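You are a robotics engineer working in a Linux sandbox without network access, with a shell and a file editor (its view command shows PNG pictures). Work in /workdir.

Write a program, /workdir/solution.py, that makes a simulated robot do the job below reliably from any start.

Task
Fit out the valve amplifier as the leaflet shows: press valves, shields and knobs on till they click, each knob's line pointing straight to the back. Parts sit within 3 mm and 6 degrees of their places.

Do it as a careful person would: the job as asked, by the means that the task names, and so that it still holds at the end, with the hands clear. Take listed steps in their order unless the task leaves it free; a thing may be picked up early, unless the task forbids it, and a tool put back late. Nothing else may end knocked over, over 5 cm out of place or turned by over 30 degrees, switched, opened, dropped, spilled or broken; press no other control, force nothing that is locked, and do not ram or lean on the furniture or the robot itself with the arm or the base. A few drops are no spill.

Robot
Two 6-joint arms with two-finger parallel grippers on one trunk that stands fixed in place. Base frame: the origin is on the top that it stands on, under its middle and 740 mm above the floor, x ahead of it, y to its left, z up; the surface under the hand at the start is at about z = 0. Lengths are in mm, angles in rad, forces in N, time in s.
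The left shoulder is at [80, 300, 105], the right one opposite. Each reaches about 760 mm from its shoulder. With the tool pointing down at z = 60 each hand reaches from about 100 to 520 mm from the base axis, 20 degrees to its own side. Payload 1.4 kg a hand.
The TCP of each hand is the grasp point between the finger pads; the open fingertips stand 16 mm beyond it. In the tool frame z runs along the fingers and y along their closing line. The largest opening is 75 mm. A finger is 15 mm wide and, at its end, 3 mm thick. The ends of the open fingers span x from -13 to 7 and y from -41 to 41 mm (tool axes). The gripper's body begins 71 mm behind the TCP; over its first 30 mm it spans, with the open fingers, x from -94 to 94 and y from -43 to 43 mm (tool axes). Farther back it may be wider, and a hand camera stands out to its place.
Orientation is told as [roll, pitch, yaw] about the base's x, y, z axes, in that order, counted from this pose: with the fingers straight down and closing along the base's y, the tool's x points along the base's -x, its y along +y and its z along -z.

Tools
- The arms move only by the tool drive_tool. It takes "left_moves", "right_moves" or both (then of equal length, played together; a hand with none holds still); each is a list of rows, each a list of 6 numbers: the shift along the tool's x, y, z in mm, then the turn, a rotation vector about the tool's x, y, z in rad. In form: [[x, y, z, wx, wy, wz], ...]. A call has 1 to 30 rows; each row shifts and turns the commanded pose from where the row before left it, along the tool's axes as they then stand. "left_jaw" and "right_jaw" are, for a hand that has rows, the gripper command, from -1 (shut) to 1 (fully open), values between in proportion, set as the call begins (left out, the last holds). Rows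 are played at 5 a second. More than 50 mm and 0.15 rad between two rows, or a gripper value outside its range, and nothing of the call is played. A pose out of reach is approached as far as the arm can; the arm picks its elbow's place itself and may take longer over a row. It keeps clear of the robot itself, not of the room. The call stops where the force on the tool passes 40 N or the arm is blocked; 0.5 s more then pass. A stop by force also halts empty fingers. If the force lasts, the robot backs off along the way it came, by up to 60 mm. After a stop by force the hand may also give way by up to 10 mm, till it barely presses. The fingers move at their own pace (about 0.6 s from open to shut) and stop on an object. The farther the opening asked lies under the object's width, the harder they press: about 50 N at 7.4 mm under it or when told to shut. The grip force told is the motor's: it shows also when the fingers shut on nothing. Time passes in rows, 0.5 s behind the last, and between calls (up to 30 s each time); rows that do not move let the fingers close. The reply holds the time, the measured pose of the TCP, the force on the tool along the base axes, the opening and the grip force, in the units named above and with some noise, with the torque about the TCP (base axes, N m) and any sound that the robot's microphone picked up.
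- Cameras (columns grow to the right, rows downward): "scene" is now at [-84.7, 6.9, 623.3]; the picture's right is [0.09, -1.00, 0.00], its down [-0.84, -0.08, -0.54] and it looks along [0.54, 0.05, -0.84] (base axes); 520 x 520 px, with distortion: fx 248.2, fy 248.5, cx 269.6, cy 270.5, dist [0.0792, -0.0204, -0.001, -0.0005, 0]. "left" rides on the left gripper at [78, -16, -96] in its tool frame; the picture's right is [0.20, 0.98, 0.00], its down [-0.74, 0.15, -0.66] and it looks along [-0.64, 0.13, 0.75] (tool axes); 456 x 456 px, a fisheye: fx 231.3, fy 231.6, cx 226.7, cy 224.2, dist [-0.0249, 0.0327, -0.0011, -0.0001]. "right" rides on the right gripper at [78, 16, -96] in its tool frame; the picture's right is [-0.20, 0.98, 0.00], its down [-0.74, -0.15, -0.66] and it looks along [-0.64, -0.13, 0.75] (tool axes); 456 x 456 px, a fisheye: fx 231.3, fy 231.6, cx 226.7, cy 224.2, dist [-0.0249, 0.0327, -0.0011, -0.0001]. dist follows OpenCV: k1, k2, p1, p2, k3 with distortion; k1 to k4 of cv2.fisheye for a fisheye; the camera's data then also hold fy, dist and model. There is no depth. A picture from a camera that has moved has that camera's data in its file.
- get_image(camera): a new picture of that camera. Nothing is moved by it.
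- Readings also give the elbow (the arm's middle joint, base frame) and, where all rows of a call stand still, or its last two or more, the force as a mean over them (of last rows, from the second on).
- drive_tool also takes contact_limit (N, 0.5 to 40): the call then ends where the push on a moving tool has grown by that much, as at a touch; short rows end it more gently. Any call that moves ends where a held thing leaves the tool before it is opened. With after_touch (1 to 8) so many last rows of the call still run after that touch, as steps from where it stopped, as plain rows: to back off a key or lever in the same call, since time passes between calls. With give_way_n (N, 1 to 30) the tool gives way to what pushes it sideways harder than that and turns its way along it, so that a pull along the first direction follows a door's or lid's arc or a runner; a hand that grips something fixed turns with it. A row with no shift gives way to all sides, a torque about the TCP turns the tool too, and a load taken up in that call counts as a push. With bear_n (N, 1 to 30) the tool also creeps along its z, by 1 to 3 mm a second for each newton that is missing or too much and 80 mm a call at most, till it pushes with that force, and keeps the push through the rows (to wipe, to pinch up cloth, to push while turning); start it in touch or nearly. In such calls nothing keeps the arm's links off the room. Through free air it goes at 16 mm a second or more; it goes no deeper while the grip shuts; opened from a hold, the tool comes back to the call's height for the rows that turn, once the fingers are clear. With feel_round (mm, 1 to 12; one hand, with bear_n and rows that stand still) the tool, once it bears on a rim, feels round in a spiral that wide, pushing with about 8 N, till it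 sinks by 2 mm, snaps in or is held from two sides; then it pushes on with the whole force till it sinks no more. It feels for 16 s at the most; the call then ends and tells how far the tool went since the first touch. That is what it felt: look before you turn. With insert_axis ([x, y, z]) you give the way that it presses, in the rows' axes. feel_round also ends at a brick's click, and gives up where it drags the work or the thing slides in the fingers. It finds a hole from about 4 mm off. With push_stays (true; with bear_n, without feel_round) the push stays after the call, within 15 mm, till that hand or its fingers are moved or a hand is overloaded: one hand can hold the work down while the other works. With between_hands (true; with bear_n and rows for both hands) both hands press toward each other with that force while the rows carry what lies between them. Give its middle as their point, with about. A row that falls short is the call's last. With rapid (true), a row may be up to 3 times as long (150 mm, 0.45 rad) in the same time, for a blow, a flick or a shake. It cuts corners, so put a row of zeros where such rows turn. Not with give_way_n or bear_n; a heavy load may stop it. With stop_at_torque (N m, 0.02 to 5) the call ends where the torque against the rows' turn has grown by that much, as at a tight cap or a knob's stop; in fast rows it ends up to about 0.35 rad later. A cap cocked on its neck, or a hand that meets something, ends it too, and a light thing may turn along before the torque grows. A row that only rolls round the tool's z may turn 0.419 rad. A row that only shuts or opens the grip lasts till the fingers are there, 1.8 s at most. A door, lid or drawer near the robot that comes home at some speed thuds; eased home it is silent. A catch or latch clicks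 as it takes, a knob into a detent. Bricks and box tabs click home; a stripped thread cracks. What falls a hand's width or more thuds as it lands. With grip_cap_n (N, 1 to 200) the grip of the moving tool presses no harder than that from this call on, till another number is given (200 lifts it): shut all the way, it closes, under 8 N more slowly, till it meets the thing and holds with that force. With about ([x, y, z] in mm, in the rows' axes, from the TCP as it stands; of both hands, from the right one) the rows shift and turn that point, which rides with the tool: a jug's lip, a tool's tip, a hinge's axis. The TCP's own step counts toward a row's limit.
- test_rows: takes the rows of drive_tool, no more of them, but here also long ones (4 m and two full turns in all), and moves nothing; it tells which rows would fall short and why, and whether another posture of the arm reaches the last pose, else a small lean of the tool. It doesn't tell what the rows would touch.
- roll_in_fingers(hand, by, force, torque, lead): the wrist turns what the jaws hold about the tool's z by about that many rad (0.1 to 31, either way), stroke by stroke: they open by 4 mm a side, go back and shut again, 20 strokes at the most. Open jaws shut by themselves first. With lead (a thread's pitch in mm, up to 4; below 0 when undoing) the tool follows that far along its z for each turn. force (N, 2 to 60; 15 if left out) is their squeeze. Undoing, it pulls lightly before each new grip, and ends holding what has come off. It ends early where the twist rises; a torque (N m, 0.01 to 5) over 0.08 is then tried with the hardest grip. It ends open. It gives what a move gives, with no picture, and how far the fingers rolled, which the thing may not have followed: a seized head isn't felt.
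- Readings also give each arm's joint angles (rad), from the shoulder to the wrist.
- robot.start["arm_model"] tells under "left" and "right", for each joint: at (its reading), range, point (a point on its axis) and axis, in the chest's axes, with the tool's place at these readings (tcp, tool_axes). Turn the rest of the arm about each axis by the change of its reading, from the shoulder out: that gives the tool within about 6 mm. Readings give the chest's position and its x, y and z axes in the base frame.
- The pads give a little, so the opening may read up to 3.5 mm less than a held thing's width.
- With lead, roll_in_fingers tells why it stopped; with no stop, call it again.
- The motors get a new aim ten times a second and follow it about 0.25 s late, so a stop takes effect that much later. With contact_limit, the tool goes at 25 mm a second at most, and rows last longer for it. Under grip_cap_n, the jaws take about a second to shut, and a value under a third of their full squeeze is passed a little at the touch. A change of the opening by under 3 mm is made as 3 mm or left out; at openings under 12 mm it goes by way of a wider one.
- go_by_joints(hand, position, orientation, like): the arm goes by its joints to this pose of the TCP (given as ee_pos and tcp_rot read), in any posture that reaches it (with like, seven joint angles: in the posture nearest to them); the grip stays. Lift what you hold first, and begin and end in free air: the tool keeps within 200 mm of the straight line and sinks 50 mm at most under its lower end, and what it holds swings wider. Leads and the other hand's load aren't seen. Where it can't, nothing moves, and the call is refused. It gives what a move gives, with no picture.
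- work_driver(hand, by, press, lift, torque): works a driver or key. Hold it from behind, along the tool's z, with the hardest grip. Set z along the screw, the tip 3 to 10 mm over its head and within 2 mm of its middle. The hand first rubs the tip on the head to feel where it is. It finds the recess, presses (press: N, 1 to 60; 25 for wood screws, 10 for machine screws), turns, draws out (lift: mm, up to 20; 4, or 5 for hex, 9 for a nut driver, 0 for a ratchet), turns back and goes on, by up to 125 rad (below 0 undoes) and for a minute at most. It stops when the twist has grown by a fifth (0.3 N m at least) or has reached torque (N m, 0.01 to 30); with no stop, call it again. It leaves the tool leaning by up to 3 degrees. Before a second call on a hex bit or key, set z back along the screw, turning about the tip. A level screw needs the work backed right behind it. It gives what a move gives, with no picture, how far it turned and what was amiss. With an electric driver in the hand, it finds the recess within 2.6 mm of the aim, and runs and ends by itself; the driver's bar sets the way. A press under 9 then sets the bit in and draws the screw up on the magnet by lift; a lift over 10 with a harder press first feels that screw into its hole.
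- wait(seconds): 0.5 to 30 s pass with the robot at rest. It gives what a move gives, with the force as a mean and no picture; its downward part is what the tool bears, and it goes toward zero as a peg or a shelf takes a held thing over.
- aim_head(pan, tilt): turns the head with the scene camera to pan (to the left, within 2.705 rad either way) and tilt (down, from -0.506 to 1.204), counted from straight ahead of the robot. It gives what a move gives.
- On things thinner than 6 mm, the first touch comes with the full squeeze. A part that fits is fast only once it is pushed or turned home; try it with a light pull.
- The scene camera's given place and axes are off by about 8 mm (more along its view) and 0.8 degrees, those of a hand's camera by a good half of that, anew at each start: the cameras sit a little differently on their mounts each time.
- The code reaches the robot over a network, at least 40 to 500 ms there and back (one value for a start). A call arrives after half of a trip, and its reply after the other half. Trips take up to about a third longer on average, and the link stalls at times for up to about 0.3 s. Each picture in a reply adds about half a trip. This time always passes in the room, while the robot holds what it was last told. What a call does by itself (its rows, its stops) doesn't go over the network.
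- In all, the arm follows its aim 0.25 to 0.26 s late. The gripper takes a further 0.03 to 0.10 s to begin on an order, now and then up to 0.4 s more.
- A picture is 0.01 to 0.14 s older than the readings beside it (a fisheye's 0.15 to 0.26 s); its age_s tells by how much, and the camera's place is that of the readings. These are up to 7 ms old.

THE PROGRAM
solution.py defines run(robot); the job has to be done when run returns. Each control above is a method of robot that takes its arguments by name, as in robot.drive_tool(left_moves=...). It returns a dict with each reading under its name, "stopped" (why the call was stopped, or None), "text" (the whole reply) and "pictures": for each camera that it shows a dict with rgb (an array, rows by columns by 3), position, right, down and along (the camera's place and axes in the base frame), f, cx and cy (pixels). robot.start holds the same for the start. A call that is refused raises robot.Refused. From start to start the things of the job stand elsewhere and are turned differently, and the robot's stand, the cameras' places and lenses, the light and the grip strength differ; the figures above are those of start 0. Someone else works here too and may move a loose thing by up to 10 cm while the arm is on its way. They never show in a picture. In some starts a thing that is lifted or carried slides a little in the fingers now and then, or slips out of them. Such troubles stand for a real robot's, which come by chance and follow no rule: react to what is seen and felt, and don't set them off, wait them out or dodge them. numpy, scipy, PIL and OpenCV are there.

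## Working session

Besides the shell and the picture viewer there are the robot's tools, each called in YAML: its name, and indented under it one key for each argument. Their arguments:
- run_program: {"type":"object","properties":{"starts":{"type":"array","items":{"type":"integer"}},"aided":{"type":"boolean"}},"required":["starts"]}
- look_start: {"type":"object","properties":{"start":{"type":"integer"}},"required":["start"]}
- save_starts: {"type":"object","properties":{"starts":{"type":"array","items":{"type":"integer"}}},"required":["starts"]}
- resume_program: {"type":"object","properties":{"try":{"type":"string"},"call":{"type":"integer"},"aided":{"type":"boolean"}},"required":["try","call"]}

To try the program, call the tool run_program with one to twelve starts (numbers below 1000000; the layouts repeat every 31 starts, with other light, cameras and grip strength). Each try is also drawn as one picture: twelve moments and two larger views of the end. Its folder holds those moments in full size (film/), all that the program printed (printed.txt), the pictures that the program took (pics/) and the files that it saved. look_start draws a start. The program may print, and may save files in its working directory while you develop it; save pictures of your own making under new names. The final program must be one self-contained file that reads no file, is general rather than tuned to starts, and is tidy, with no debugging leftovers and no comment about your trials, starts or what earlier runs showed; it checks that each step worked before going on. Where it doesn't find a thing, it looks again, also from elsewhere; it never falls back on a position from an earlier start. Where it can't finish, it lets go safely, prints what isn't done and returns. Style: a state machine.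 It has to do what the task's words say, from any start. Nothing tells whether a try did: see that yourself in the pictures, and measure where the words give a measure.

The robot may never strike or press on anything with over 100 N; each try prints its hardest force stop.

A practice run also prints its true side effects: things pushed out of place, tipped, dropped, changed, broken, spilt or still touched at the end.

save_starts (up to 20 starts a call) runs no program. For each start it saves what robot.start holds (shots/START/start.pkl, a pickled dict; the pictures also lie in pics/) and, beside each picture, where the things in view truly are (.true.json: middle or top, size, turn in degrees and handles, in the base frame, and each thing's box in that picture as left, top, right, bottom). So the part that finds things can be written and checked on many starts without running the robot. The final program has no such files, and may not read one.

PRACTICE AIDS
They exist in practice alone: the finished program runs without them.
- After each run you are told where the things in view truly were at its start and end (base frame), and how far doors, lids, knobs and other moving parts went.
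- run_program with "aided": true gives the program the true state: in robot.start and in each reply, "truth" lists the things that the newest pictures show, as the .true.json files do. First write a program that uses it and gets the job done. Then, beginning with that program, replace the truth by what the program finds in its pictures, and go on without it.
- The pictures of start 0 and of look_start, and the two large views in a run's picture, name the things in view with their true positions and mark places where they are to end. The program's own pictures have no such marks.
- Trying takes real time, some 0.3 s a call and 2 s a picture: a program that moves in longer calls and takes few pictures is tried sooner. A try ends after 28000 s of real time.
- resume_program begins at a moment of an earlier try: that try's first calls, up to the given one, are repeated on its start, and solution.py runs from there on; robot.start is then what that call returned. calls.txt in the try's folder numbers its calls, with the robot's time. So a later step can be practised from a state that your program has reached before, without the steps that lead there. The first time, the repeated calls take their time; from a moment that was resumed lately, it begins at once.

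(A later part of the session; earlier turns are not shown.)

```bash
cd /workdir; cat src/a_geometry.py src/b_amp.py
```

```text
import base64
import zlib

import cv2
import numpy as np
from scipy.optimize import least_squares
from scipy.spatial.transform import Rotation

DEG = np.pi / 180
EX, EY, EZ = np.eye(3)


# ---------------------------------------------------------------- geometry

def rot(v):
    return cv2.Rodrigues(np.asarray(v, float))[0]


def rotvec(R):
    return Rotation.from_matrix(R).as_rotvec()


def pose(R=np.eye(3), p=(0, 0, 0)):
    R, p = np.asarray(R, float), np.asarray(p, float)
    T = np.zeros(np.broadcast_shapes(R.shape[:-2], p.shape[:-1]) + (4, 4))
    T[..., :3, :3], T[..., :3, 3], T[..., 3, 3] = R, p, 1
    return T


def inv(T):
    R = np.swapaxes(T[..., :3, :3], -1, -2)
    return pose(R, -(R @ T[..., :3, 3:])[..., 0])


def apply(T, X):
    return np.asarray(X, float) @ np.swapaxes(T[..., :3, :3], -1, -2) + T[..., None, :3, 3] \
        if T.ndim > 2 else np.asarray(X, float) @ T[:3, :3].T + T[:3, 3]


def moved(T, shift):
    return pose(T[..., :3, :3], T[..., :3, 3] + shift)


def nudged(T, x):
    """T turned by the rotation vector x[:3] and shifted by x[3:], in its own axes."""
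    return T @ pose(rot(x[:3]), x[3:])


def norm(v):
    return np.sqrt(np.square(v).sum(-1))


def unit(v):
    v = np.asarray(v, float)
    return v / (norm(v)[..., None] + 1e-12)


def wrap(angle):
    return (angle + np.pi) % (2 * np.pi) - np.pi


def turn(axis, angle):
    """Rotations about a coordinate axis (0, 1 or 2) for an array of angles."""
    c, s = np.cos(angle), np.sin(angle)
    i, j = (axis + 1) % 3, (axis + 2) % 3
    R = np.zeros(np.shape(angle) + (3, 3))
    R[..., axis, axis], R[..., i, i], R[..., j, j], R[..., i, j], R[..., j, i] = 1, c, c, -s, s
    return R


def frame_along(axis, hint=(0.8, 0.6, 0)):
    """Rotations that take z to the given axes, and x as near to the hint as can be."""
    y = unit(np.cross(axis, hint))
    return np.stack([np.cross(y, axis), y, axis], -1)


def swing(a, b):
    """The least rotation that takes the direction a to b."""
    normal = np.cross(a, b)
    return rot(unit(normal) * np.arctan2(norm(normal), a @ b))


# ---------------------------------------------------------------- kinematics
# Joints: azimuth, shoulder, elbow, wrist pitch, wrist yaw, roll; the frame sits under the arm's base axis.

SIDE = {'left': 1.0, 'right': -1.0}
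DOWN = np.diag([-1.0, 1.0, -1.0])
JOINT_AXIS = (2, 1, 1, 1, 2, 0)
JOINT_AT = np.array([[0, 0, 0], [20, 0, 105], [0, 0, 264], [245, 0, 60], [74, 0, 0], [0, 0, 0]], float)
JOINT_LOW = np.array([-2.3, -1.535, -1.535, -1.535, -1.3, -2.059])
JOINT_HIGH = np.array([2.3, 2.059, 1.483, 1.535, 1.3, 2.059])
FLANGE = pose([[0, 0, 1], [0, 1, 0], [-1, 0, 0]], [166.3, 0, -44])
LINK_MASSES = [(1, (0, 0, 189), 1.4), (2, (177, 0, 43), 0.9), (3, (74, 0, 0), 0.45), (4, (35, 0, 0), 0.35),
               (5, (76, 0, -4), 0.6)]


def links(q):
    """Frames of the six links and of the tool, for joint angles (..., 6)."""
    T, frames = np.eye(4), []
    for i in range(6):
        T = T @ pose(turn(JOINT_AXIS[i], q[..., i]), JOINT_AT[i])
        frames.append(T)
    return np.stack(frames + [T @ FLANGE], -3)


def joint_axes(frames):
    return np.stack([frames[..., i, :3, JOINT_AXIS[i]] for i in range(6)], -2)


def jacobian(frames, point):
    """Rows 0 to 2: how the joints move a point that rides on the tool; rows 3 to 5: how they turn it."""
    axes = joint_axes(frames)
    return np.swapaxes(np.concatenate([np.cross(axes, point[..., None, :] - frames[..., :6, :3, 3]), axes], -1), -1, -2)


def gravity_torque(frames):
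    axes, torque = joint_axes(frames), 0
    for link, at, mass in LINK_MASSES:
        lever = (frames[..., link, :3, :] @ [*at, 1])[..., None, :] - frames[..., :6, :3, 3]
        torque = torque + (np.arange(6) <= link) * (axes * np.cross(lever, -9.81e-3 * mass * EZ)).sum(-1)
    return torque


def solve_joints(T):
    """Joint angles for tool poses (..., 4, 4); the elbow reads far out of range where the pose is out of reach."""
    upper, fore, bend = 264.0, np.hypot(245, 60), np.arctan2(60, 245)
    x, z = T[..., :3, 0], T[..., :3, 2]
    wrist = T[..., :3, 3] - 166.3 * z - 44.0 * x - 105 * EZ
    azimuth = np.arctan2(wrist[..., 1], wrist[..., 0])
    axes = turn(2, azimuth)
    out, side = axes[..., 0], axes[..., 1]
    yaw = np.arcsin(np.clip((z * side).sum(-1), -1, 1))
    pitch = np.arctan2(-z[..., 2], (z * out).sum(-1))
    normal = out * np.sin(pitch)[..., None] + EZ * np.cos(pitch)[..., None]
    roll = np.arctan2((x * np.cross(normal, z)).sum(-1), -(x * normal).sum(-1))
    reach, height = norm(wrist[..., :2]) - 20 - 74 * np.cos(pitch), wrist[..., 2] + 74 * np.sin(pitch)
    span = np.hypot(reach, height)
    cosine = (upper ** 2 + span ** 2 - fore ** 2) / (2 * upper * span)
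    shoulder = np.arctan2(reach, height) - np.arccos(np.clip(cosine, -1, 1))
    slope = np.arctan2(upper * np.cos(shoulder) - height, reach - upper * np.sin(shoulder)) + bend
    elbow = np.where(np.abs(cosine) < 0.99, slope - shoulder, -3.0)
    return np.stack([azimuth, shoulder, elbow, pitch - slope, yaw, roll], -1)


def joint_margin(q):
    return np.minimum(q - JOINT_LOW, JOINT_HIGH - q).min(-1)


def tool_axes(heading, tilt=0.0, lean=0.0):
    """Fingers down with the camera behind, facing heading; tilt swings them forward, lean to the left."""
    heading, tilt, lean = np.broadcast_arrays(heading, tilt, lean)
    return turn(2, heading) @ turn(0, lean) @ turn(1, -tilt) @ DOWN


def camera_mount(side):
    along, right = unit([-0.6433, 0.1332 * side, 0.7539]), np.array([0.203 * side, 0.9792, 0])
    right = unit(right - along * (along @ right))
    return pose(np.column_stack([right, np.cross(along, right), along]), [78.25, -16.2 * side, -96.1])


# ---------------------------------------------------------------- cameras

def given_pose(picture):
    u, _, vt = np.linalg.svd(np.column_stack([picture['right'], picture['down'], picture['along']]))
    return pose(u @ vt, picture['position'])


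def sample(image, uv, method=cv2.INTER_LINEAR):
    uv = np.asarray(uv, np.float32)
    flat = uv.reshape(-1, 2)
    padded = np.concatenate([flat, np.zeros((-len(flat) % 512, 2), np.float32)]).reshape(-1, 512, 2)
    values = cv2.remap(image, padded, None, method).reshape(-1, *image.shape[2:])
    return values[:len(flat)].reshape(uv.shape[:-1] + image.shape[2:])


class View:
    """A picture, with its lens and the pose T of its camera."""

    def __init__(self, picture, T):
        self.rgb, self.T = np.asarray(picture['rgb']), T
        self.focal = np.array([picture['f'], picture['fy']])
        self.centre = np.array([picture['cx'], picture['cy']])
        self.dist = np.asarray(picture['dist'], float)
        self.fisheye = picture['model'] == 'fisheye'

    @property
    def eye(self):
        return self.T[:3, 3]

    def project(self, X, T=None):
        T = self.T if T is None else T
        c, k = (np.asarray(X, float) - T[:3, 3]) @ T[:3, :3], self.dist
        if self.fisheye:
            r = norm(c[..., :2]) + 1e-9
            t = np.arctan2(r, c[..., 2])
            t2 = np.minimum(t * t, 2.5)
            ab = c[..., :2] * (t * (1 + t2 * (k[0] + t2 * (k[1] + t2 * (k[2] + t2 * k[3])))) / r)[..., None]
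        else:
            ab = c[..., :2] / np.maximum(c[..., 2:], 1e-3)
            r2 = np.minimum(np.square(ab).sum(-1, keepdims=True), 3.0)
            tangential = k[[3, 2]]
            ab = ab * (1 + r2 * (k[0] + r2 * (k[1] + r2 * k[4])) + 2 * (ab @ tangential)[..., None]) + r2 * tangential
        return ab * self.focal + self.centre

    def rays(self, uv):
        ab, k = (np.asarray(uv, float) - self.centre) / self.focal, self.dist
        if self.fisheye:
            r = norm(ab)[..., None] + 1e-9
            t = r
            for _ in range(6):
                t2 = t * t
                t = r / (1 + t2 * (k[0] + t2 * (k[1] + t2 * (k[2] + t2 * k[3]))))
            d = np.concatenate([ab / r * np.sin(t), np.cos(t)], -1)
        else:
            ab = cv2.undistortPoints(ab.reshape(-1, 1, 2), np.eye(3), k).reshape(ab.shape)
            d = unit(np.concatenate([ab, np.ones_like(ab[..., :1])], -1))
        return d @ self.T[:3, :3].T

    def on_plane(self, uv, z):
        d = self.rays(uv)
        return self.eye + d * (z - self.eye[2]) / d[..., 2:]

    def inside(self, uv, border=4):
        within = ((uv > border) & (uv < self.rgb.shape[0] - 1 - border)).all(-1)
        return within & (norm(uv - self.centre) < 268 - border) if self.fisheye else within


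# ---------------------------------------------------------------- the amplifier
# The world frame sits on the table under the middle of the chassis, x towards its back.

DECK = 55.0
LARGE_SOCKETS = [np.array([56.0, y, DECK + 12]) for y in (55, 0, -55)]
SMALL_SOCKETS = [np.array([0.0, y, DECK + 8]) for y in (55, 0, -55)]
SHAFTS = [np.array([-60.0, y, DECK + 16]) for y in (105, 35, -35, -105)]

# The lettering on the deck, one bit a cell, seen from above with the back at the top.
PRINT_CELL, PRINT_CORNER, PRINT_SHAPE = 0.5, np.array([48.0, 170.0]), (290, 680)
PRINT_BITS = (
    'c-rmU&uZgF9Kdm@G8rGts6EvSinWj6WiK|?TE~5j?Hf4cP=~mYf}y%B6}>xgA7NjhAR(xFaIF^z$p{sEizR%BOdU<-Ke0z!Y>?_6y8ONi*_~PT'
    'gJwn!URG<4gCGckAP9o~<JzmQ-OVUoe&I=OMK%3-;{B<q`f8||Rz;Z8_3!bC%GJfmB0u^NJX7y6(X7>wKFlQb=M5@QZPZEL=SQ0f8g#}uyjY{N'
    '#pSKWyX(sqyy)>_foi$YdV;w67?ZON8n<qrcz1K99(laHLsI_bdlRnijkn8>TXYg_mrtg2=oZ*hbA##|w3(vG7M-MMoEvTZgv#}MOg3oJNKyU;'
    'jZ<`h@}qCY!l1Lj<b1vSuzfLed2fSS^NA-RCI3NrvqgP`X|zU(9M0UoUJgpv98aF+Kd9GU6xT-;?UxNIlE9@~RPCEGmHzeXRM2@L+>S6;5-s@V'
    '1wjx5K@bE%5ClOG1VIq=r6(A=oc_dz$0HF%hAu9DbwpG~#_>@_5H=_|9@^zOR2Xf1OSoRS#%bTsM0SbwGM_FQahNOgFKirDlT#{bI#ns9(|M$?'
    'r_(dXh)<C1+LOK&m|{LuzCEP_Y9;D3)l7f3xm1C0B0_D^r#^N3fYLlBA0T`h3<Ha(mZFH)ltpn(ist^z_k*XYo(Bz6)OoP2Fh$!tG~G#2#I;5g'
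    '`Mz%l6E_daB`IoC+oEc$sGiTFSdzNwRodwf*T{uxTXdnQCWBURieB1w;5fG98u?z1MvAVMAEtZCZ&6EKqFR56I(bncMV+C)I;e)oKWxz&#){Gv'
    'oK=RI@AM6^Ik|b#*Qd{WJG53)lrTm6%L~nQpYjx;IhAON>PmY5yW2fw(7v1V=D#`-NK$Qc<PBGqX}mq<7253zeYbBIdC`4^?OLtf?Y{53hT$Cx'
    '?e*Gid7&C9>QGmdkAj}mv4kaA5F8=B_fJF)f}sCNl~R=%ea(GfMj!ZsD8^m(?M;(?nuAOVzU{&lmXTWQs53421`$aO7CmPlyf_;bM%g{BblB%k'
    'npVN(qbiHy4tw2AyC5nwGAQXVqt<m%^b?CBpJimd;GXhf2DL2~t#pc_?9m8L1{I55DY?p^>_b<gSoH54gnduV_t~5O1X=KX41ypCf*=TjAP9mW'
    '2!bF8f*=TjAP9mW2!f!0R^{|kW}?SgWkKJKwP{FAUsuV?M7b=LxUcG5vLB^_J<fc@5xpiF`)HIljp;D5wC$86X&52p-Twbsz|+3(Wl=k%L*^ka'
    'j1^LwTfN=HJ9>+Zo^}9rK1Y2!45SW=N<?Z}yBXXJ?w2UpiwZjW&KqP<=M!N+MQnv$SPcfXm*@|R1L(=wA9tDM_ZwI2hdyC(LFIH$w^OKfeUH%9'
    '^Zw-v=8tEiEb25=gWXdx{tP`|qUu4^i$<A+_->5!m_<9wJ>4xIMb~#r^uY3MZ$9d=GsIo+zcUX>;!1-^udMp+kNEZ&8Q=eE?LYm=$7UAwf0KgS'
    'E{j&vD<y3PeKMW<w>Jl#9i)R-qs%9f(Q$>E?4DL6I-JwpD~cynoGsqoP<=0YRjrOP_o?==)JDubSSpn@GfEiLQp7NR%^g4?2!bH!3-51D_+x+')
# Patches of the print that are matched: x, y, half height, half width.
PATCHES = np.array(
    [(-9.6, y, 8, w) for y, w in ((140, 16), (122, 14), (104, 16))]
    + [(-9.6, y, 6, w) for y, w in ((-104, 16), (-122, 14), (-140, 16))]
    + [(31, y, 5, w) for y, w in ((55, 21), (0, 17), (-55, 17))]
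    + [(-23, y, 5.5, 9) for y in (55, 0, -55)]
    + [(-83.5, y, 6, w) for y, w in ((105, 14), (35, 14), (-35, 19), (-105, 20))]
    + [p for _, y, _ in SHAFTS for p in ((-44.5, y, 5.5, 13), (-61, y + 16, 15, 5.5), (-61, y - 16, 15, 5.5))])


def deck_grid(pad=0):
    x, y = np.meshgrid(*(PRINT_CORNER[i] - PRINT_CELL * np.arange(-pad, PRINT_SHAPE[i] + pad) for i in (0, 1)),
                       indexing='ij')
    return np.stack([x, y, np.full_like(x, DECK)], -1)


def draw_print():
    bits = np.unpackbits(np.frombuffer(zlib.decompress(base64.b85decode(PRINT_BITS)), np.uint8))
    ink, grid = bits.reshape(PRINT_SHAPE).astype(float), deck_grid()
    for shaft in SHAFTS:
        for angle in np.arange(-135, 136, 27) * DEG:
            tick = np.abs((grid - shaft) @ turn(2, angle) - 17.5 * EX) / PRINT_CELL
            ink += np.clip(3.5 - tick[..., 0], 0, 1) * np.clip(1.3 - tick[..., 1], 0, 1)
    return cv2.GaussianBlur(ink.astype(np.float32), (0, 0), 0.8)


PRINT = draw_print()


def peak(scores):
    """The best score of a table and its row and column, to a fraction of a cell."""
    _, best, _, (c, r) = cv2.minMaxLoc(scores)
    if not (0 < r < scores.shape[0] - 1 and 0 < c < scores.shape[1] - 1):
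        return -1.0, np.zeros(2)
    vertex = [0.5 * (a - b) / min(a + b - 2 * best, -1e-9) for a, _, b in (scores[r - 1:r + 2, c], scores[r, c - 1:c + 2])]
    return best, np.array([r, c]) + vertex


def patch_scores(view, T, search):
    """For each patch in a view whose pose is about T: its place, and how well it fits at each shift up to search."""
    pad = int(search / PRINT_CELL)
    seen = sample(view.rgb[..., 1].astype(np.float32), view.project(deck_grid(pad), T), cv2.INTER_CUBIC)
    ink = cv2.GaussianBlur(PRINT, (0, 0), 1.5) if search > 5 else PRINT
    for patch in PATCHES:
        place = np.array([*patch[:2], DECK])
        if view.inside(view.project(place, T), 5):
            (r0, c0), (r1, c1) = (np.round((PRINT_CORNER - patch[:2] + s * patch[2:]) / PRINT_CELL).astype(int)
                                  for s in (-1, 1))
            yield place, cv2.matchTemplate(seen[r0:r1 + 2 * pad, c0:c1 + 2 * pad], ink[r0:r1, c0:c1], cv2.TM_CCOEFF_NORMED)


def match_print(view, T, search):
    """The places on the deck and in the picture of the patches that are found."""
    places, pixels = [], []
    for place, scores in patch_scores(view, T, search):
        score, at = peak(scores)
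        if score > 0.55:
            places.append(place)
            pixels.append(view.project(place - [*(at * PRINT_CELL - search), 0], T))
    return np.reshape(places, (-1, 3)), np.reshape(pixels, (-1, 2))


def print_shift(view, search=60):
    """The shift of a roughly known camera that most patches agree on."""
    votes = np.zeros((int(2 * search / PRINT_CELL) + 1,) * 2, np.float32)
    for _, scores in patch_scores(view, view.T, search):
        votes += cv2.dilate((scores - 0.45).clip(0), np.ones((17, 17)))
    return np.array([*(peak(cv2.GaussianBlur(votes, (0, 0), 4))[1] * PRINT_CELL - search), 0])


def track_print(view, spread):
    """Refines a view's pose, known to the covariance spread, on the print.

    Gives the pose, the number of patches that agree with it and their information matrix."""
    prior, x = np.linalg.cholesky(np.linalg.inv(spread)).T, np.zeros(6)
    doubt = np.sqrt(np.trace(spread[3:, 3:]) + 200 ** 2 * np.trace(spread[:3, :3]))
    if doubt > 5:
        x[3:] = print_shift(view) @ view.T[:3, :3]
    for search, slack in ((14, 4.0), (7, 1.5), (3, 0.5), (2, 0.3))[0 if doubt > 5 else 1 if doubt > 1.5 else 2:]:
        places, pixels = match_print(view, nudged(view.T, x), search)
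        if len(places) < 3:
            return view.T, 0, np.zeros((6, 6))

        def misfit(x):
            return (view.project(places, nudged(view.T, x)) - pixels) / slack

        for _ in range(8):
            error = misfit(x)
            slope = np.stack([(misfit(x + d) - error).ravel() / 1e-5 for d in 1e-5 * np.eye(6)], 1)
            weight = np.repeat(1 / (1 + np.square(error).sum(1) / 2), 2)
            information = slope.T @ (weight[:, None] * slope)
            x = x - np.linalg.solve(information + prior.T @ prior, slope.T @ (weight * error.ravel()) + prior.T @ prior @ x)
    return nudged(view.T, x), int((norm(error) * slack < 0.8).sum()), information


def locate_amplifier(view):
    """The world frame in the base frame, from the red deck in a view of the scene camera, or None."""
    cell = 4.0
    x, y = np.meshgrid(np.arange(60, 560, cell), np.arange(-440, 440, cell), indexing='ij')
    grid = np.stack([x, y, np.full_like(x, DECK)], -1)
    r, g, b = np.moveaxis(sample(view.rgb, view.project(grid)).astype(np.float32) + 4, -1, 0)
    redness = np.log(r * b / g ** 2)
    red = ((redness > 0.5 * np.percentile(redness, 95)) & (r > 1.3 * g)).astype(np.float32)
    u, v = np.meshgrid(np.arange(-140, 141, cell), np.arange(-210, 211, cell), indexing='ij')
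    found = []
    for yaw in np.arange(-30, 31, 3) * DEG:
        a, c = np.moveaxis(np.stack([u, v], -1) @ turn(2, yaw)[:2, :2], -1, 0)
        deck, front = (np.abs(a) < 95) & (np.abs(c) < 170), (a > -135) & (a < -95) & (np.abs(c) < 170)
        model = np.where(deck, 1.0 * ((a < 10) | (np.abs(c) < 80)), np.where(front, 0, -1.5)).astype(np.float32)
        score, at = peak(cv2.matchTemplate(red, model, cv2.TM_CCORR))
        found.append((score / model.clip(0).sum(), yaw, *(grid[0, 0, :2] + [140, 210] + cell * at)))
    score, yaw, x, y = max(found)
    return pose(turn(2, yaw), [x, y, 0]) if score > 0.4 else None


# ---------------------------------------------------------------- calibration

class Calibration:
    """Where an arm's hand truly is for given readings; learnt from pictures of the print.

    Its values: joint offsets, sag per unit of gravity torque, backlash, camera mount and the pose of the base."""
    MEAN = np.concatenate([np.zeros(6), np.array([0, 0.04, 0.04, 0.24, 0.6, 0.16]) * DEG,
                           np.array([0.17, 0.03, 0.03, 0.03, 0.07, 0.07]) * DEG, np.zeros(12)])
    SPREAD = np.concatenate([np.array([0.8, 0.8, 0.8, 2.5, 1.2, 1.5]) * DEG, np.array([0.01, 0.03, 0.04, 0.1, 0.15, 0.1]) * DEG,
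                             np.full(6, 0.02 * DEG), [0.5 * DEG] * 3, [4.0] * 3, [0.8 * DEG] * 2, [3 * DEG, 15, 15, 3]])
    NOISE = np.diag(np.square([0.08 * DEG] * 3 + [0.3] * 3))

    def __init__(self, side, base):
        self.nominal_mount, self.nominal_base = camera_mount(side), base
        self.values, self.covariance = self.MEAN.copy(), np.diag(self.SPREAD ** 2)
        self.samples = []

    @property
    def mount(self):
        return nudged(self.nominal_mount, self.values[18:24])

    @property
    def base(self):
        return nudged(self.nominal_base, self.values[24:])

    def joint_error(self, q, slack):
        v = self.values
        return v[:6] + v[6:12] * gravity_torque(links(q)) - v[12:18] * slack

    def frames(self, q, slack=0.0):
        return self.base @ links(q + self.joint_error(q, slack))

    def readings_for(self, T, slack=0.0):
        true = solve_joints(inv(self.base) @ T)
        return true - self.joint_error(true - self.joint_error(true, slack), slack)

    def camera(self, q, slack):
        """The camera's pose, and how it turns and shifts, in its own axes, with each of the values."""
        frames = self.frames(q, slack)
        T, base, torque = frames[6] @ self.mount, self.base, gravity_torque(links(q))
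        by_joints = np.roll(jacobian(frames, T[:3, 3]), 3, 0)
        by_base = np.block([[base[:3, :3], np.zeros((3, 3))],
                            [np.cross(base[:3, :3].T, T[:3, 3] - base[:3, 3]).T, base[:3, :3]]])
        own = np.kron(np.eye(2), T[:3, :3].T)
        return T, np.hstack([own @ by_joints, own @ by_joints * torque, -own @ by_joints * slack, np.eye(6), own @ by_base])

    def learn(self, q, slack, T, information):
        weight = np.linalg.inv(np.linalg.inv(information + 1e-4 * np.eye(6)) + self.NOISE)
        self.samples = self.samples[:20] + self.samples[20:][-40:] + [(q, slack, T, weight)]
        for _ in range(3 if len(self.samples) < 8 else 1):
            normal, pull = np.diag(self.SPREAD ** -2), (self.MEAN - self.values) / self.SPREAD ** 2
            for k, (q, slack, T, weight) in enumerate(self.samples):
                model, slope = self.camera(q, slack)
                gap = inv(model) @ T
                error = np.concatenate([rotvec(gap[:3, :3]), gap[:3, 3]])
                if 5 < len(self.samples) != k + 1:
                    weight = weight / (1 + error @ weight @ error / 30)
                normal, pull = normal + slope.T @ weight @ slope, pull + slope.T @ weight @ error
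            self.covariance = np.linalg.inv(normal)
            self.values = self.values + self.covariance @ pull
```

```bash
cd /workdir; cat src/c_space.py src/d_arm.py src/e_parts.py
```

```text
# ---------------------------------------------------------------- free space

def spheres(radius, *spans):
    """Spheres (x, y, z, radius) on a grid; each span is a number or (first, last, count)."""
    axes = [np.linspace(*span) if isinstance(span, tuple) else [span] for span in spans]
    return np.stack(np.meshgrid(*axes, [radius]), -1).reshape(-1, 4)


# A finger's slices along the tool's z: z, back edge, thickness.
FINGER_SLICES = [(14, -10, 4), (10, -15, 5), (5, -19, 6), (0, -23, 7), (-6, -27, 9), (-13, -33, 11), (-21, -39, 14),
                 (-31, -48, 18), (-43, -58, 23)]
FINGER = np.concatenate([spheres(t / 2, (5 - t / 2, back + t / 2, 4), t / 2, z) for z, back, t in FINGER_SLICES])
PALM = np.concatenate([spheres(16, (-12, -88, 4), (-32, 32, 4), -67), spheres(32, -44, 0, (-95, -170, 4)),
                       spheres(18, -82, 0, -90)])
# Spheres that ride on the links, by link.
LINK_SPHERES = {0: spheres(48, (0, 20, 2), 0, (45, 105, 2)), 1: spheres(42, 0, 0, (50, 264, 6)),
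                2: np.concatenate([spheres(36, (20, 200, 6), 0, 58), spheres(42, 245, 0, 60)]),
                3: np.concatenate([spheres(35, 74, 0, (0, 70, 3)), spheres(35, 35, 0, 45)])}


def hand_spheres(side, opening):
    finger = FINGER + [0, opening / 2, 0, 0]
    slider = spheres(15, (-10, -55, 3), opening / 2 + 12, -62)
    camera = np.concatenate([spheres(21, 82, -17 * side, -104), spheres(10, (55, -5, 5), -8 * side, -114)])
    return np.concatenate([finger, finger * [1, -1, 1, 1], slider, slider * [1, -1, 1, 1], PALM, camera])


class Box:
    def __init__(self, T, half):
        self.T, self.half, self.centre, self.reach = T, np.asarray(half, float), T[:3, 3], norm(np.asarray(half))

    def distance(self, X):
        d = np.abs((X - self.centre) @ self.T[:3, :3]) - self.half
        return norm(np.maximum(d, 0)) + np.minimum(d.max(-1), 0)


def block(low, high):
    return Box(pose(p=np.add(low, high) / 2), np.subtract(high, low) / 2)


class Rod:
    def __init__(self, start, end, radius):
        self.centre, self.axis, self.half = np.add(start, end) / 2, unit(np.subtract(end, start)), norm(np.subtract(end, start)) / 2
        self.radius, self.reach = radius, np.hypot(self.half, radius)

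    def distance(self, X):
        d = X - self.centre
        along = d @ self.axis
        out, over = np.sqrt(np.maximum(np.square(d).sum(-1) - along ** 2, 0)) - self.radius, np.abs(along) - self.half
        return np.hypot(np.maximum(out, 0), np.maximum(over, 0)) + np.minimum(np.maximum(out, over), 0)


class Cluster:
    def __init__(self, balls):
        self.points, self.radii, self.centre = balls[:, :3], balls[:, 3], balls[:, :3].mean(0)
        self.reach = (norm(self.points - self.centre) + self.radii).max()

    def distance(self, X):
        square = np.square(X).sum(1)[:, None] - 2 * X @ self.points.T + np.square(self.points).sum(1)
        return (np.sqrt(square.clip(0)) - self.radii).min(1)


def gaps(X, radii, obstacles, far=30.0):
    """How far each of the spheres with centres X (..., 3) stays from the obstacles and the table, up to far."""
    flat, radii = X.reshape(-1, 3), np.broadcast_to(radii, X.shape[:-1]).ravel()
    gap, square = np.minimum(flat[:, 2] - radii, far), np.square(flat).sum(1)
    low, high = flat.min(0), flat.max(0)
    for obstacle in obstacles:
        c = obstacle.centre
        if norm(c - c.clip(low, high)) < obstacle.reach + far + 50:
            near = np.flatnonzero(square - 2 * flat @ c + c @ c < np.square(far + radii + obstacle.reach))
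            gap[near] = np.minimum(gap[near], obstacle.distance(flat[near]) - radii[near])
    return gap.reshape(X.shape[:-1])


# What the hand must stay clear of on its own arm, by link; None is the frame of the base.
OWN_BODY = {None: [block([-60, -96, -10], [37, 96, 55])],
            0: [Rod([-10, 0, 0], [-10, 0, 120], 55)],
            1: [Rod([0, -26, 0], [0, 26, 0], 44), Rod([0, 0, 0], [0, 0, 264], 33)]}
AMPLIFIER = [block([-97, -171, 0], [96, 171, DECK]), block([-110, -171, 10], [-90, 171, 45]),
             block([13, 88, DECK], [87, 160, 113]), block([13, -160, DECK], [87, -88, 113]),
             *(Rod(p * [1, 1, 0], p, r) for r, places in ((17.5, LARGE_SOCKETS), (12.5, SMALL_SOCKETS), (6, SHAFTS))
               for p in places)]
LEAFLET = Box(pose(turn(1, 19 * DEG), [266, 0, 130]), [6, 210, 146])


class Space:
    """The room for one arm, with its present opening and load, among a list of obstacles."""

    def __init__(self, arm, obstacles, opening=None, load=None):
        self.arm, self.obstacles = arm, obstacles
        self.hand = hand_spheres(arm.side, arm.opening if opening is None else opening)
        if load is not None:
            self.hand = np.concatenate([self.hand, load])

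    def gaps(self, q):
        """The gaps of the hand's spheres, and the least room that is left otherwise, for joint angles (n, 6)."""
        frames = self.arm.cal.frames(q)
        hand, wrist = apply(frames[:, 6], self.hand[:, :3]), apply(frames[:, 3], LINK_SPHERES[3][:, :3])
        room = np.where(joint_margin(q) > 0.04, 30.0, -30.0)
        for link in (1, 2, 3):
            balls = LINK_SPHERES[link]
            room = np.minimum(room, gaps(apply(frames[:, link], balls[:, :3]), balls[:, 3], self.obstacles).min(1))
        outer = self.hand[:, 3] > 3.2
        X, radii = np.concatenate([hand[:, outer], wrist], 1), np.concatenate([self.hand[outer, 3], LINK_SPHERES[3][:, 3]])
        for link, solids in OWN_BODY.items():
            local = apply(inv(self.arm.cal.base if link is None else frames[:, link]), X)
            for solid in solids:
                room = np.minimum(room, 4 * ((solid.distance(local) - radii).min(1) - 5))
        return gaps(hand, self.hand[:, 3], self.obstacles), room

    def clearance(self, q):
        hand, room = self.gaps(q)
        return np.minimum(hand.min(1), room)

    def route(self, start, goal, rng, margin=14.0):
        """Joint angles from start to goal with straight, clear ways between them, or None."""
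        ends = np.array([start, goal])
        at_ends = self.clearance(ends)

        def free(q):
            wanted = (at_ends - 0.5 + 0.08 * travel(q[:, None] - ends)).min(1).clip(max=margin)
            return self.clearance(q) > wanted

        def open_way(a, b):
            q = np.linspace(a, b, int(travel(b - a) / 14) + 2)
            return free(q[len(q) // 8::4]).all() and free(q).all()

        if open_way(start, goal):
            return [start, goal]
        trees = [[start]], [[goal]]
        for attempt in range(400):
            spread = min(0.25 + attempt / 100, 1.0) * np.array([0.5, 0.6, 0.6, 1, 0.7, 0.7])
            side = attempt % 2
            centre = trees[side][rng.integers(len(trees[side]))][-1] if attempt % 6 > 3 else \
                start + rng.uniform(-0.1, 1.1) * (goal - start)
            choices = centre + spread * (rng.normal(size=(6, 6)) - [0, 0.5, 0.5, 0, 0, 0])
            for q in choices[free(choices)][:1]:
                nearest = [min(tree, key=lambda way: travel(way[-1] - q)) for tree in trees]
                linked = [open_way(way[-1], q) for way in nearest]
                if all(linked):
                    return shortened(nearest[0] + [q] + nearest[1][::-1], open_way, rng)
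                for tree, way, reached in zip(trees, nearest, linked):
                    if reached:
                        tree.append(way + [q])
        return None


def travel(dq):
    """About how far the hand moves, in mm, for a change of the joint angles."""
    return norm(dq * [400, 400, 400, 250, 180, 130])


def shortened(way, open_way, rng):
    for _ in range(12):
        if len(way) < 3:
            break
        i, j = np.sort(rng.choice(len(way) - 1, 2, replace=False))
        a, b = (way[k] + rng.choice([end, rng.random()]) * (way[k + 1] - way[k]) for k, end in ((i, 0), (j, 1)))
        if open_way(a, b):
            way = way[:i + 1] + [a, b] + way[j + 1:]
            way = way[:1] + [q for before, q in zip(way, way[1:]) if travel(q - before) > 1e-6]
    return way


# ---------------------------------------------------------------- the arms

class Setback(Exception):
    """A step did not work; the state machine looks again and tries anew."""


class Arm:
    """One arm: its readings, its command, and moves that make up for the friction in its joints."""
    STIFFNESS = np.array([80, 80, 80, 10, 10, 10.0])

    def __init__(self, robot, name, world):
        self.robot, self.name, self.side = robot, name, SIDE[name]
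        self.root = pose(p=[60, 300 * self.side, 0])
        self.cal = Calibration(self.side, inv(world) @ self.root)
        self.rest = solve_joints(pose(tool_axes(0.9 * self.side, 0.6), turn(2, 0.9 * self.side) @ [260, 0, 250]))
        self.slack, self.bias, self.q = np.zeros(6), np.zeros(6), self.joints_in(robot.start)
        self.command, self.correction, self.clicked = self.q, np.eye(4), False
        self.note(robot.start)

    def joints_in(self, reply):
        R = Rotation.from_euler('xyz', reply[self.name + '_tcp_rot']).as_matrix() @ DOWN
        return solve_joints(inv(self.root) @ pose(R, reply[self.name + '_ee_pos']))

    def pass_through(self, q):
        self.slack, self.q = (self.slack + (q - self.q) / Calibration.MEAN[12:18]).clip(-1, 1), q

    def note(self, reply):
        self.reply = reply
        self.pass_through(self.joints_in(reply))
        self.opening = reply[self.name + '_width']
        self.clicked |= 'snap' in reply['text'] or 'click' in reply['text']

    @property
    def T(self):
        return self.correction @ self.cal.frames(self.q, self.slack)[6]

    def readings_for(self, T, slack=0.0):
        return self.cal.readings_for(inv(self.correction) @ T, slack)

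    @staticmethod
    def friction(q):
        """How far each joint stays behind its command when it moves up, and when it moves down."""
        torque = gravity_torque(links(q))
        width = [6, 5, 1, 12, 9, 11.5] + np.abs(torque) * [0, 1.8, 3.1, 6, 12, 0]
        return 1e-3 * (np.array([width, -width]) - torque * [0, 0.3, 0.5, 1, 7, 0])

    def look(self, pushing=False):
        """A picture of the hand's camera. Where the print shows, it gives the camera's pose, and a free arm learns from it."""
        picture = self.robot.get_image(camera=self.name)['pictures'][self.name]
        T, slope = self.cal.camera(self.q, self.slack)
        view, spread = View(picture, T), slope @ self.cal.covariance @ slope.T + self.cal.NOISE * (40 if pushing else 1)
        for doubt in (1, 10):
            tracked, view.patches, information = track_print(view, doubt * spread)
            if view.patches >= 5:
                view.T = tracked
                break
        if view.patches >= 8 and not pushing:
            self.cal.learn(self.q, self.slack, tracked, information)
        if view.patches >= 5 and not pushing:
            self.correction = tracked @ inv(self.cal.camera(self.q, self.slack)[0])
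        view.arm, view.tool = self, view.T @ inv(self.cal.mount)
        return view

    def rows(self, commands):
        """Rows that lead through joint commands, in whole tenths of a mm and mrad, and the command that they end at."""
        aim, rows = links(self.command)[6], []
        for goal in links(np.reshape(commands, (-1, 6)))[:, 6]:
            step = inv(aim) @ goal
            shift, spin = step[:3, 3].round(1), rotvec(step[:3, :3]).round(3)
            rows.append([*map(float, shift), *map(float, spin)])
            aim = aim @ pose(rot(spin), shift)
        return rows, solve_joints(aim)

    def play(self, commands, still=0, opening=None, **options):
        """Plays joint commands as rows; gives the reason if the call was stopped."""
        rows, last = self.rows(commands)
        options[self.name + '_moves'] = rows + [[0.0] * 6] * still
        if opening is not None:
            options[self.name + '_jaw'] = float(np.clip(opening / 37.5 - 1, -1, 1))
        reply = self.robot.drive_tool(**options)
        stopped = reply['stopped'] or ('out of reach' if 'out of reach' in reply['text'] else None)
        if len(commands) > 3 and not stopped:
            self.pass_through(self.joints_in(reply) + commands[-4] - commands[-1])
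        self.note(reply)
        self.command = self.q if stopped else last
        return stopped

    def commands_along(self, way, pace):
        """Commands at most pace mm apart that take the joints along a way, each leading by its friction."""
        way, steps = [self.q, *way[1:]], []
        for a, b in zip(way, way[1:]):
            turning = norm((b - a)[[0, 4, 5]]) + abs((b - a)[1:4].sum())
            count = int(max(travel(b - a) / pace, turning / 0.09)) + 1
            steps += list(np.linspace(a, b, count + 1)[1:])
        lead, commands = self.command - self.q, []
        for a, b in zip([self.q] + steps, steps):
            lead = lead + (self.bias + np.where(b > a, *self.friction(b)) - lead) * np.minimum(np.abs(b - a) / 0.003, 1) ** 2
            commands.append(b + lead)
        return self.within_row_limits(commands)

    def within_row_limits(self, commands):
        steps = []
        for a, b, row in zip([self.command] + commands, commands, np.array(self.rows(commands)[0])):
            steps += list(np.linspace(a, b, int(max(norm(row[:3]) / 45, norm(row[3:]) / 0.135)) + 2)[1:])
        return steps

    def can_follow(self, way):
        commands = self.commands_along(way, 30)
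        picked = commands[::-1][::len(commands) // 30 + 1][::-1]
        return 'short' not in self.robot.test_rows(**{self.name + '_moves': self.rows(picked)[0]})['text']

    def follow(self, way, pace=30, still=2, **options):
        commands = self.commands_along(way, pace)
        if travel(way[-1] - self.q) > 150:
            self.correction = np.eye(4)
        for first in range(0, len(commands), 28):
            last = first + 28 >= len(commands)
            stopped = self.play(commands[first:first + 28], still * last, **options)
            if stopped:
                raise Setback(f'the {self.name} arm was stopped: {stopped}')
        if len(commands) > 2:
            self.learn_bias(commands[-1] - commands[-2] if travel(way[-1] - way[-2]) > 20 else np.zeros(6))

    def line(self, T, start=None):
        """Joint angles along the straight line of the tool to T."""
        start = self.T if start is None else start
        shift, spin = T[:3, 3] - start[:3, 3], rotvec(T[:3, :3] @ start[:3, :3].T)
        fractions = np.linspace(0, 1, int(max(norm(shift) / 8, norm(spin) / 0.06)) + 2)
        poses = np.array([pose(rot(f * spin) @ start[:3, :3], start[:3, 3] + f * shift) for f in fractions])
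        q = self.readings_for(poses)
        return list(self.readings_for(poses, np.sign(q[-1] - q[-2])))

    def lead_to_move(self, direction):
        """The lead at which joints move in a direction; for direction 0, the middle of their friction."""
        up, down = self.friction(self.q)
        return self.bias + (up + down) / 2 + direction * (up - down) / 2

    def learn_bias(self, step):
        """Joints that have just moved through free air show how far the command has crept."""
        miss = self.command - self.q - self.lead_to_move(np.sign(step))
        self.bias = self.bias + 0.35 * miss.clip(-0.02, 0.02) * (np.abs(step) > 0.006)

    def slope(self, point):
        return jacobian(self.cal.frames(self.q), apply(self.T, point))[:3]

    def wrist_step(self, point, goal):
        """Turns of the shoulder and the wrist that bring a point of the tool to the goal, and the wrist's share in mm."""
        slope, step = self.slope(point), np.zeros(6)
        step[[1, 3, 4]] = np.linalg.solve(slope[:, [1, 3, 4]], goal - apply(self.T, point))
        return step, (step * norm(slope.T))[3:5]

    def aim(self, point, goal, within=0.4, tries=10):
        """Turns the wrist till the shoulder alone would lower the point onto the goal; gives the miss that is left."""
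        extra = np.zeros(6)
        for attempt in range(tries + 1):
            step, miss = self.wrist_step(point, goal)
            if np.abs(miss).max() < within or attempt == tries:
                return norm(miss)
            step[1], step[3:5] = 0, step[3:5] * (np.abs(miss) > 0.8 * within)
            before, direction = self.q, np.sign(step)
            self.step_to(self.q + step + self.lead_to_move(direction) + extra * (direction * extra > 0))
            short = step - (self.q - before)
            extra = np.where(direction * short > 0, extra * (direction * extra > 0) + short, 0)
            self.learn_bias(self.q - before)

    def step_to(self, command, rows=1):
        stopped = self.play(self.within_row_limits(list(np.linspace(self.command, command, rows + 1)[1:])), still=2)
        if stopped:
            raise Setback(f'the {self.name} arm was stopped: {stopped}')

    def raised(self, T, point, rise):
        """The tool's pose from which the shoulder alone lowers a point of it by rise, to end at T."""
        q = self.readings_for(T)
        q[1] += rise / jacobian(self.cal.frames(q), apply(T, point))[2, 1]
        return self.correction @ self.cal.frames(q)[6]

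    def push(self, T, point, force):
        """Pushes down with a point of the tool, which keeps its height and otherwise takes the pose T."""
        q = self.readings_for(moved(T, (apply(self.T, point) - apply(T, point))[2] * EZ), self.slack)
        self.step_to(q + self.lead_to_move(0) + self.push_lead(q, apply(self.T, point), force), 3)

    def relax(self):
        self.step_to(self.q + self.lead_to_move(0), 4)

    def sink(self, point, height):
        """Takes a point of the tool to a height by the shoulder alone; all other joints rest in their friction."""
        step = np.eye(6)[1] * (height - apply(self.T, point)[2]) / self.slope(point)[2, 1]
        self.step_to(self.q + self.lead_to_move(np.sign(step)))
        self.step_to(self.command + step, int(abs(height - apply(self.T, point)[2]) / 2.5) + 1)

    def push_lead(self, q, point, force):
        """The lead that makes the joints at q push straight down with a force, at a point of the world."""
        frames = self.cal.frames(q)
        return -force * jacobian(frames, np.asarray(point))[..., 2, :] / 1000 * (1 / self.STIFFNESS + self.cal.values[6:12])

    def grip(self, opening, force=200):
        return self.play([], still=1, opening=opening, grip_cap_n=force)

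    def solids(self, q=None, opening=None):
        frames = self.cal.frames(self.q if q is None else q)
        groups = [(frames[link], balls) for link, balls in LINK_SPHERES.items()]
        groups.append((frames[6], hand_spheres(self.side, self.opening if opening is None else opening)))
        return [Cluster(np.column_stack([apply(T, balls[:, :3]), balls[:, 3]])) for T, balls in groups]


# ---------------------------------------------------------------- the parts

SPINS = pose(turn(2, np.arange(0, 360, 10) * DEG))


class Kind:
    """A kind of part. Its frame sits in its foot, with z along its axis and, on a knob, x along its line.

    width is what the fingers meet at the given heights. Above its seat, the foot is carried at lift and lands on a
    rim at entry; trial is the push that sinks it well below the rim if it has found its way in."""

    def __init__(self, name, length, radius, width, heights, lift, entry, trial):
        self.name, self.length, self.radius, self.width = name, length, radius, width
        self.lift, self.entry, self.trial = lift, entry, trial
        height, tilt, depth = (g.ravel() for g in np.meshgrid(heights, np.arange(-90, 91, 7.5) * DEG, (0, 6, 11)))
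        clear_of_foot = height - (16 - depth) * np.cos(tilt) - 7.5 * np.abs(np.sin(tilt)) > 5.4
        height, tilt, depth = height[clear_of_foot], tilt[clear_of_foot], depth[clear_of_foot]
        self.grasps = pose(tool_axes(0, tilt), height[:, None] * EZ) @ pose(p=3 * EX - depth[:, None] * EZ)
        self.tilts = np.abs(tilt)
        self.costs = 0.15 * depth + 0.08 * np.abs(height - heights[0]) + 3 * np.square(tilt - 0.2)


RECTIFIER = Kind('rectifier', 89, 19, 37, (52, 58), 22, 11, 13)
POWER = Kind('power valve', 85, 16, 29.5, (56, 48, 66), 22, 11, 13)
PREAMP = Kind('preamp valve', 58, 10.5, 21, (36, 28, 44), 18, 7.5, 13)
SHIELD = Kind('shield', 62, 14, 28, (44, 32, 53), 66, 6, None)
KNOB = Kind('knob', 18, 13.5, 21, (11.5, 13.5, 15.5), 24, 13, 0)
KINDS = [RECTIFIER, POWER, PREAMP, SHIELD, KNOB]


class Part:
    def __init__(self, kind, T):
        self.kind, self.T = kind, T

    @property
    def ends(self):
        return apply(self.T, [[0, 0, 0], [0, 0, self.kind.length]])

    @property
    def centre(self):
        return self.ends.mean(0)

    @property
    def tilt(self):
        return np.arccos(np.clip(self.T[2, 2], -1, 1))

    def solid(self):
        return Rod(*self.ends, self.kind.radius)

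    def balls(self):
        r, length = self.kind.radius, self.kind.length
        return np.column_stack([apply(self.T, np.outer(np.linspace(0.6 * r, length - 0.6 * r, 5), EZ)), [r] * 5])


def seats(kind, places, height):
    return [Part(kind, pose(p=[x, y, DECK + height])) for x, y, _ in places]


# The leaflet's steps; within each, the seats that are farthest from the parts come first.
STEPS = [seats(RECTIFIER, LARGE_SOCKETS[:1], 0.5), seats(POWER, LARGE_SOCKETS[:0:-1], 0.5),
         seats(PREAMP, SMALL_SOCKETS[::-1], 0), seats(SHIELD, SMALL_SOCKETS, 1), seats(KNOB, SHAFTS, 2)]


def board_solids(T, collars):
    solids = [Box(T @ pose(p=4.5 * EZ), [80, 95, 4.5])]
    for x, radius in ((42, 15), (-28, 11)) if collars else ():
        solids += [Rod(*apply(T, [[x, y, 9], [x, y, 21]]), radius) for y in (-62, 0, 62)]
    return solids
```

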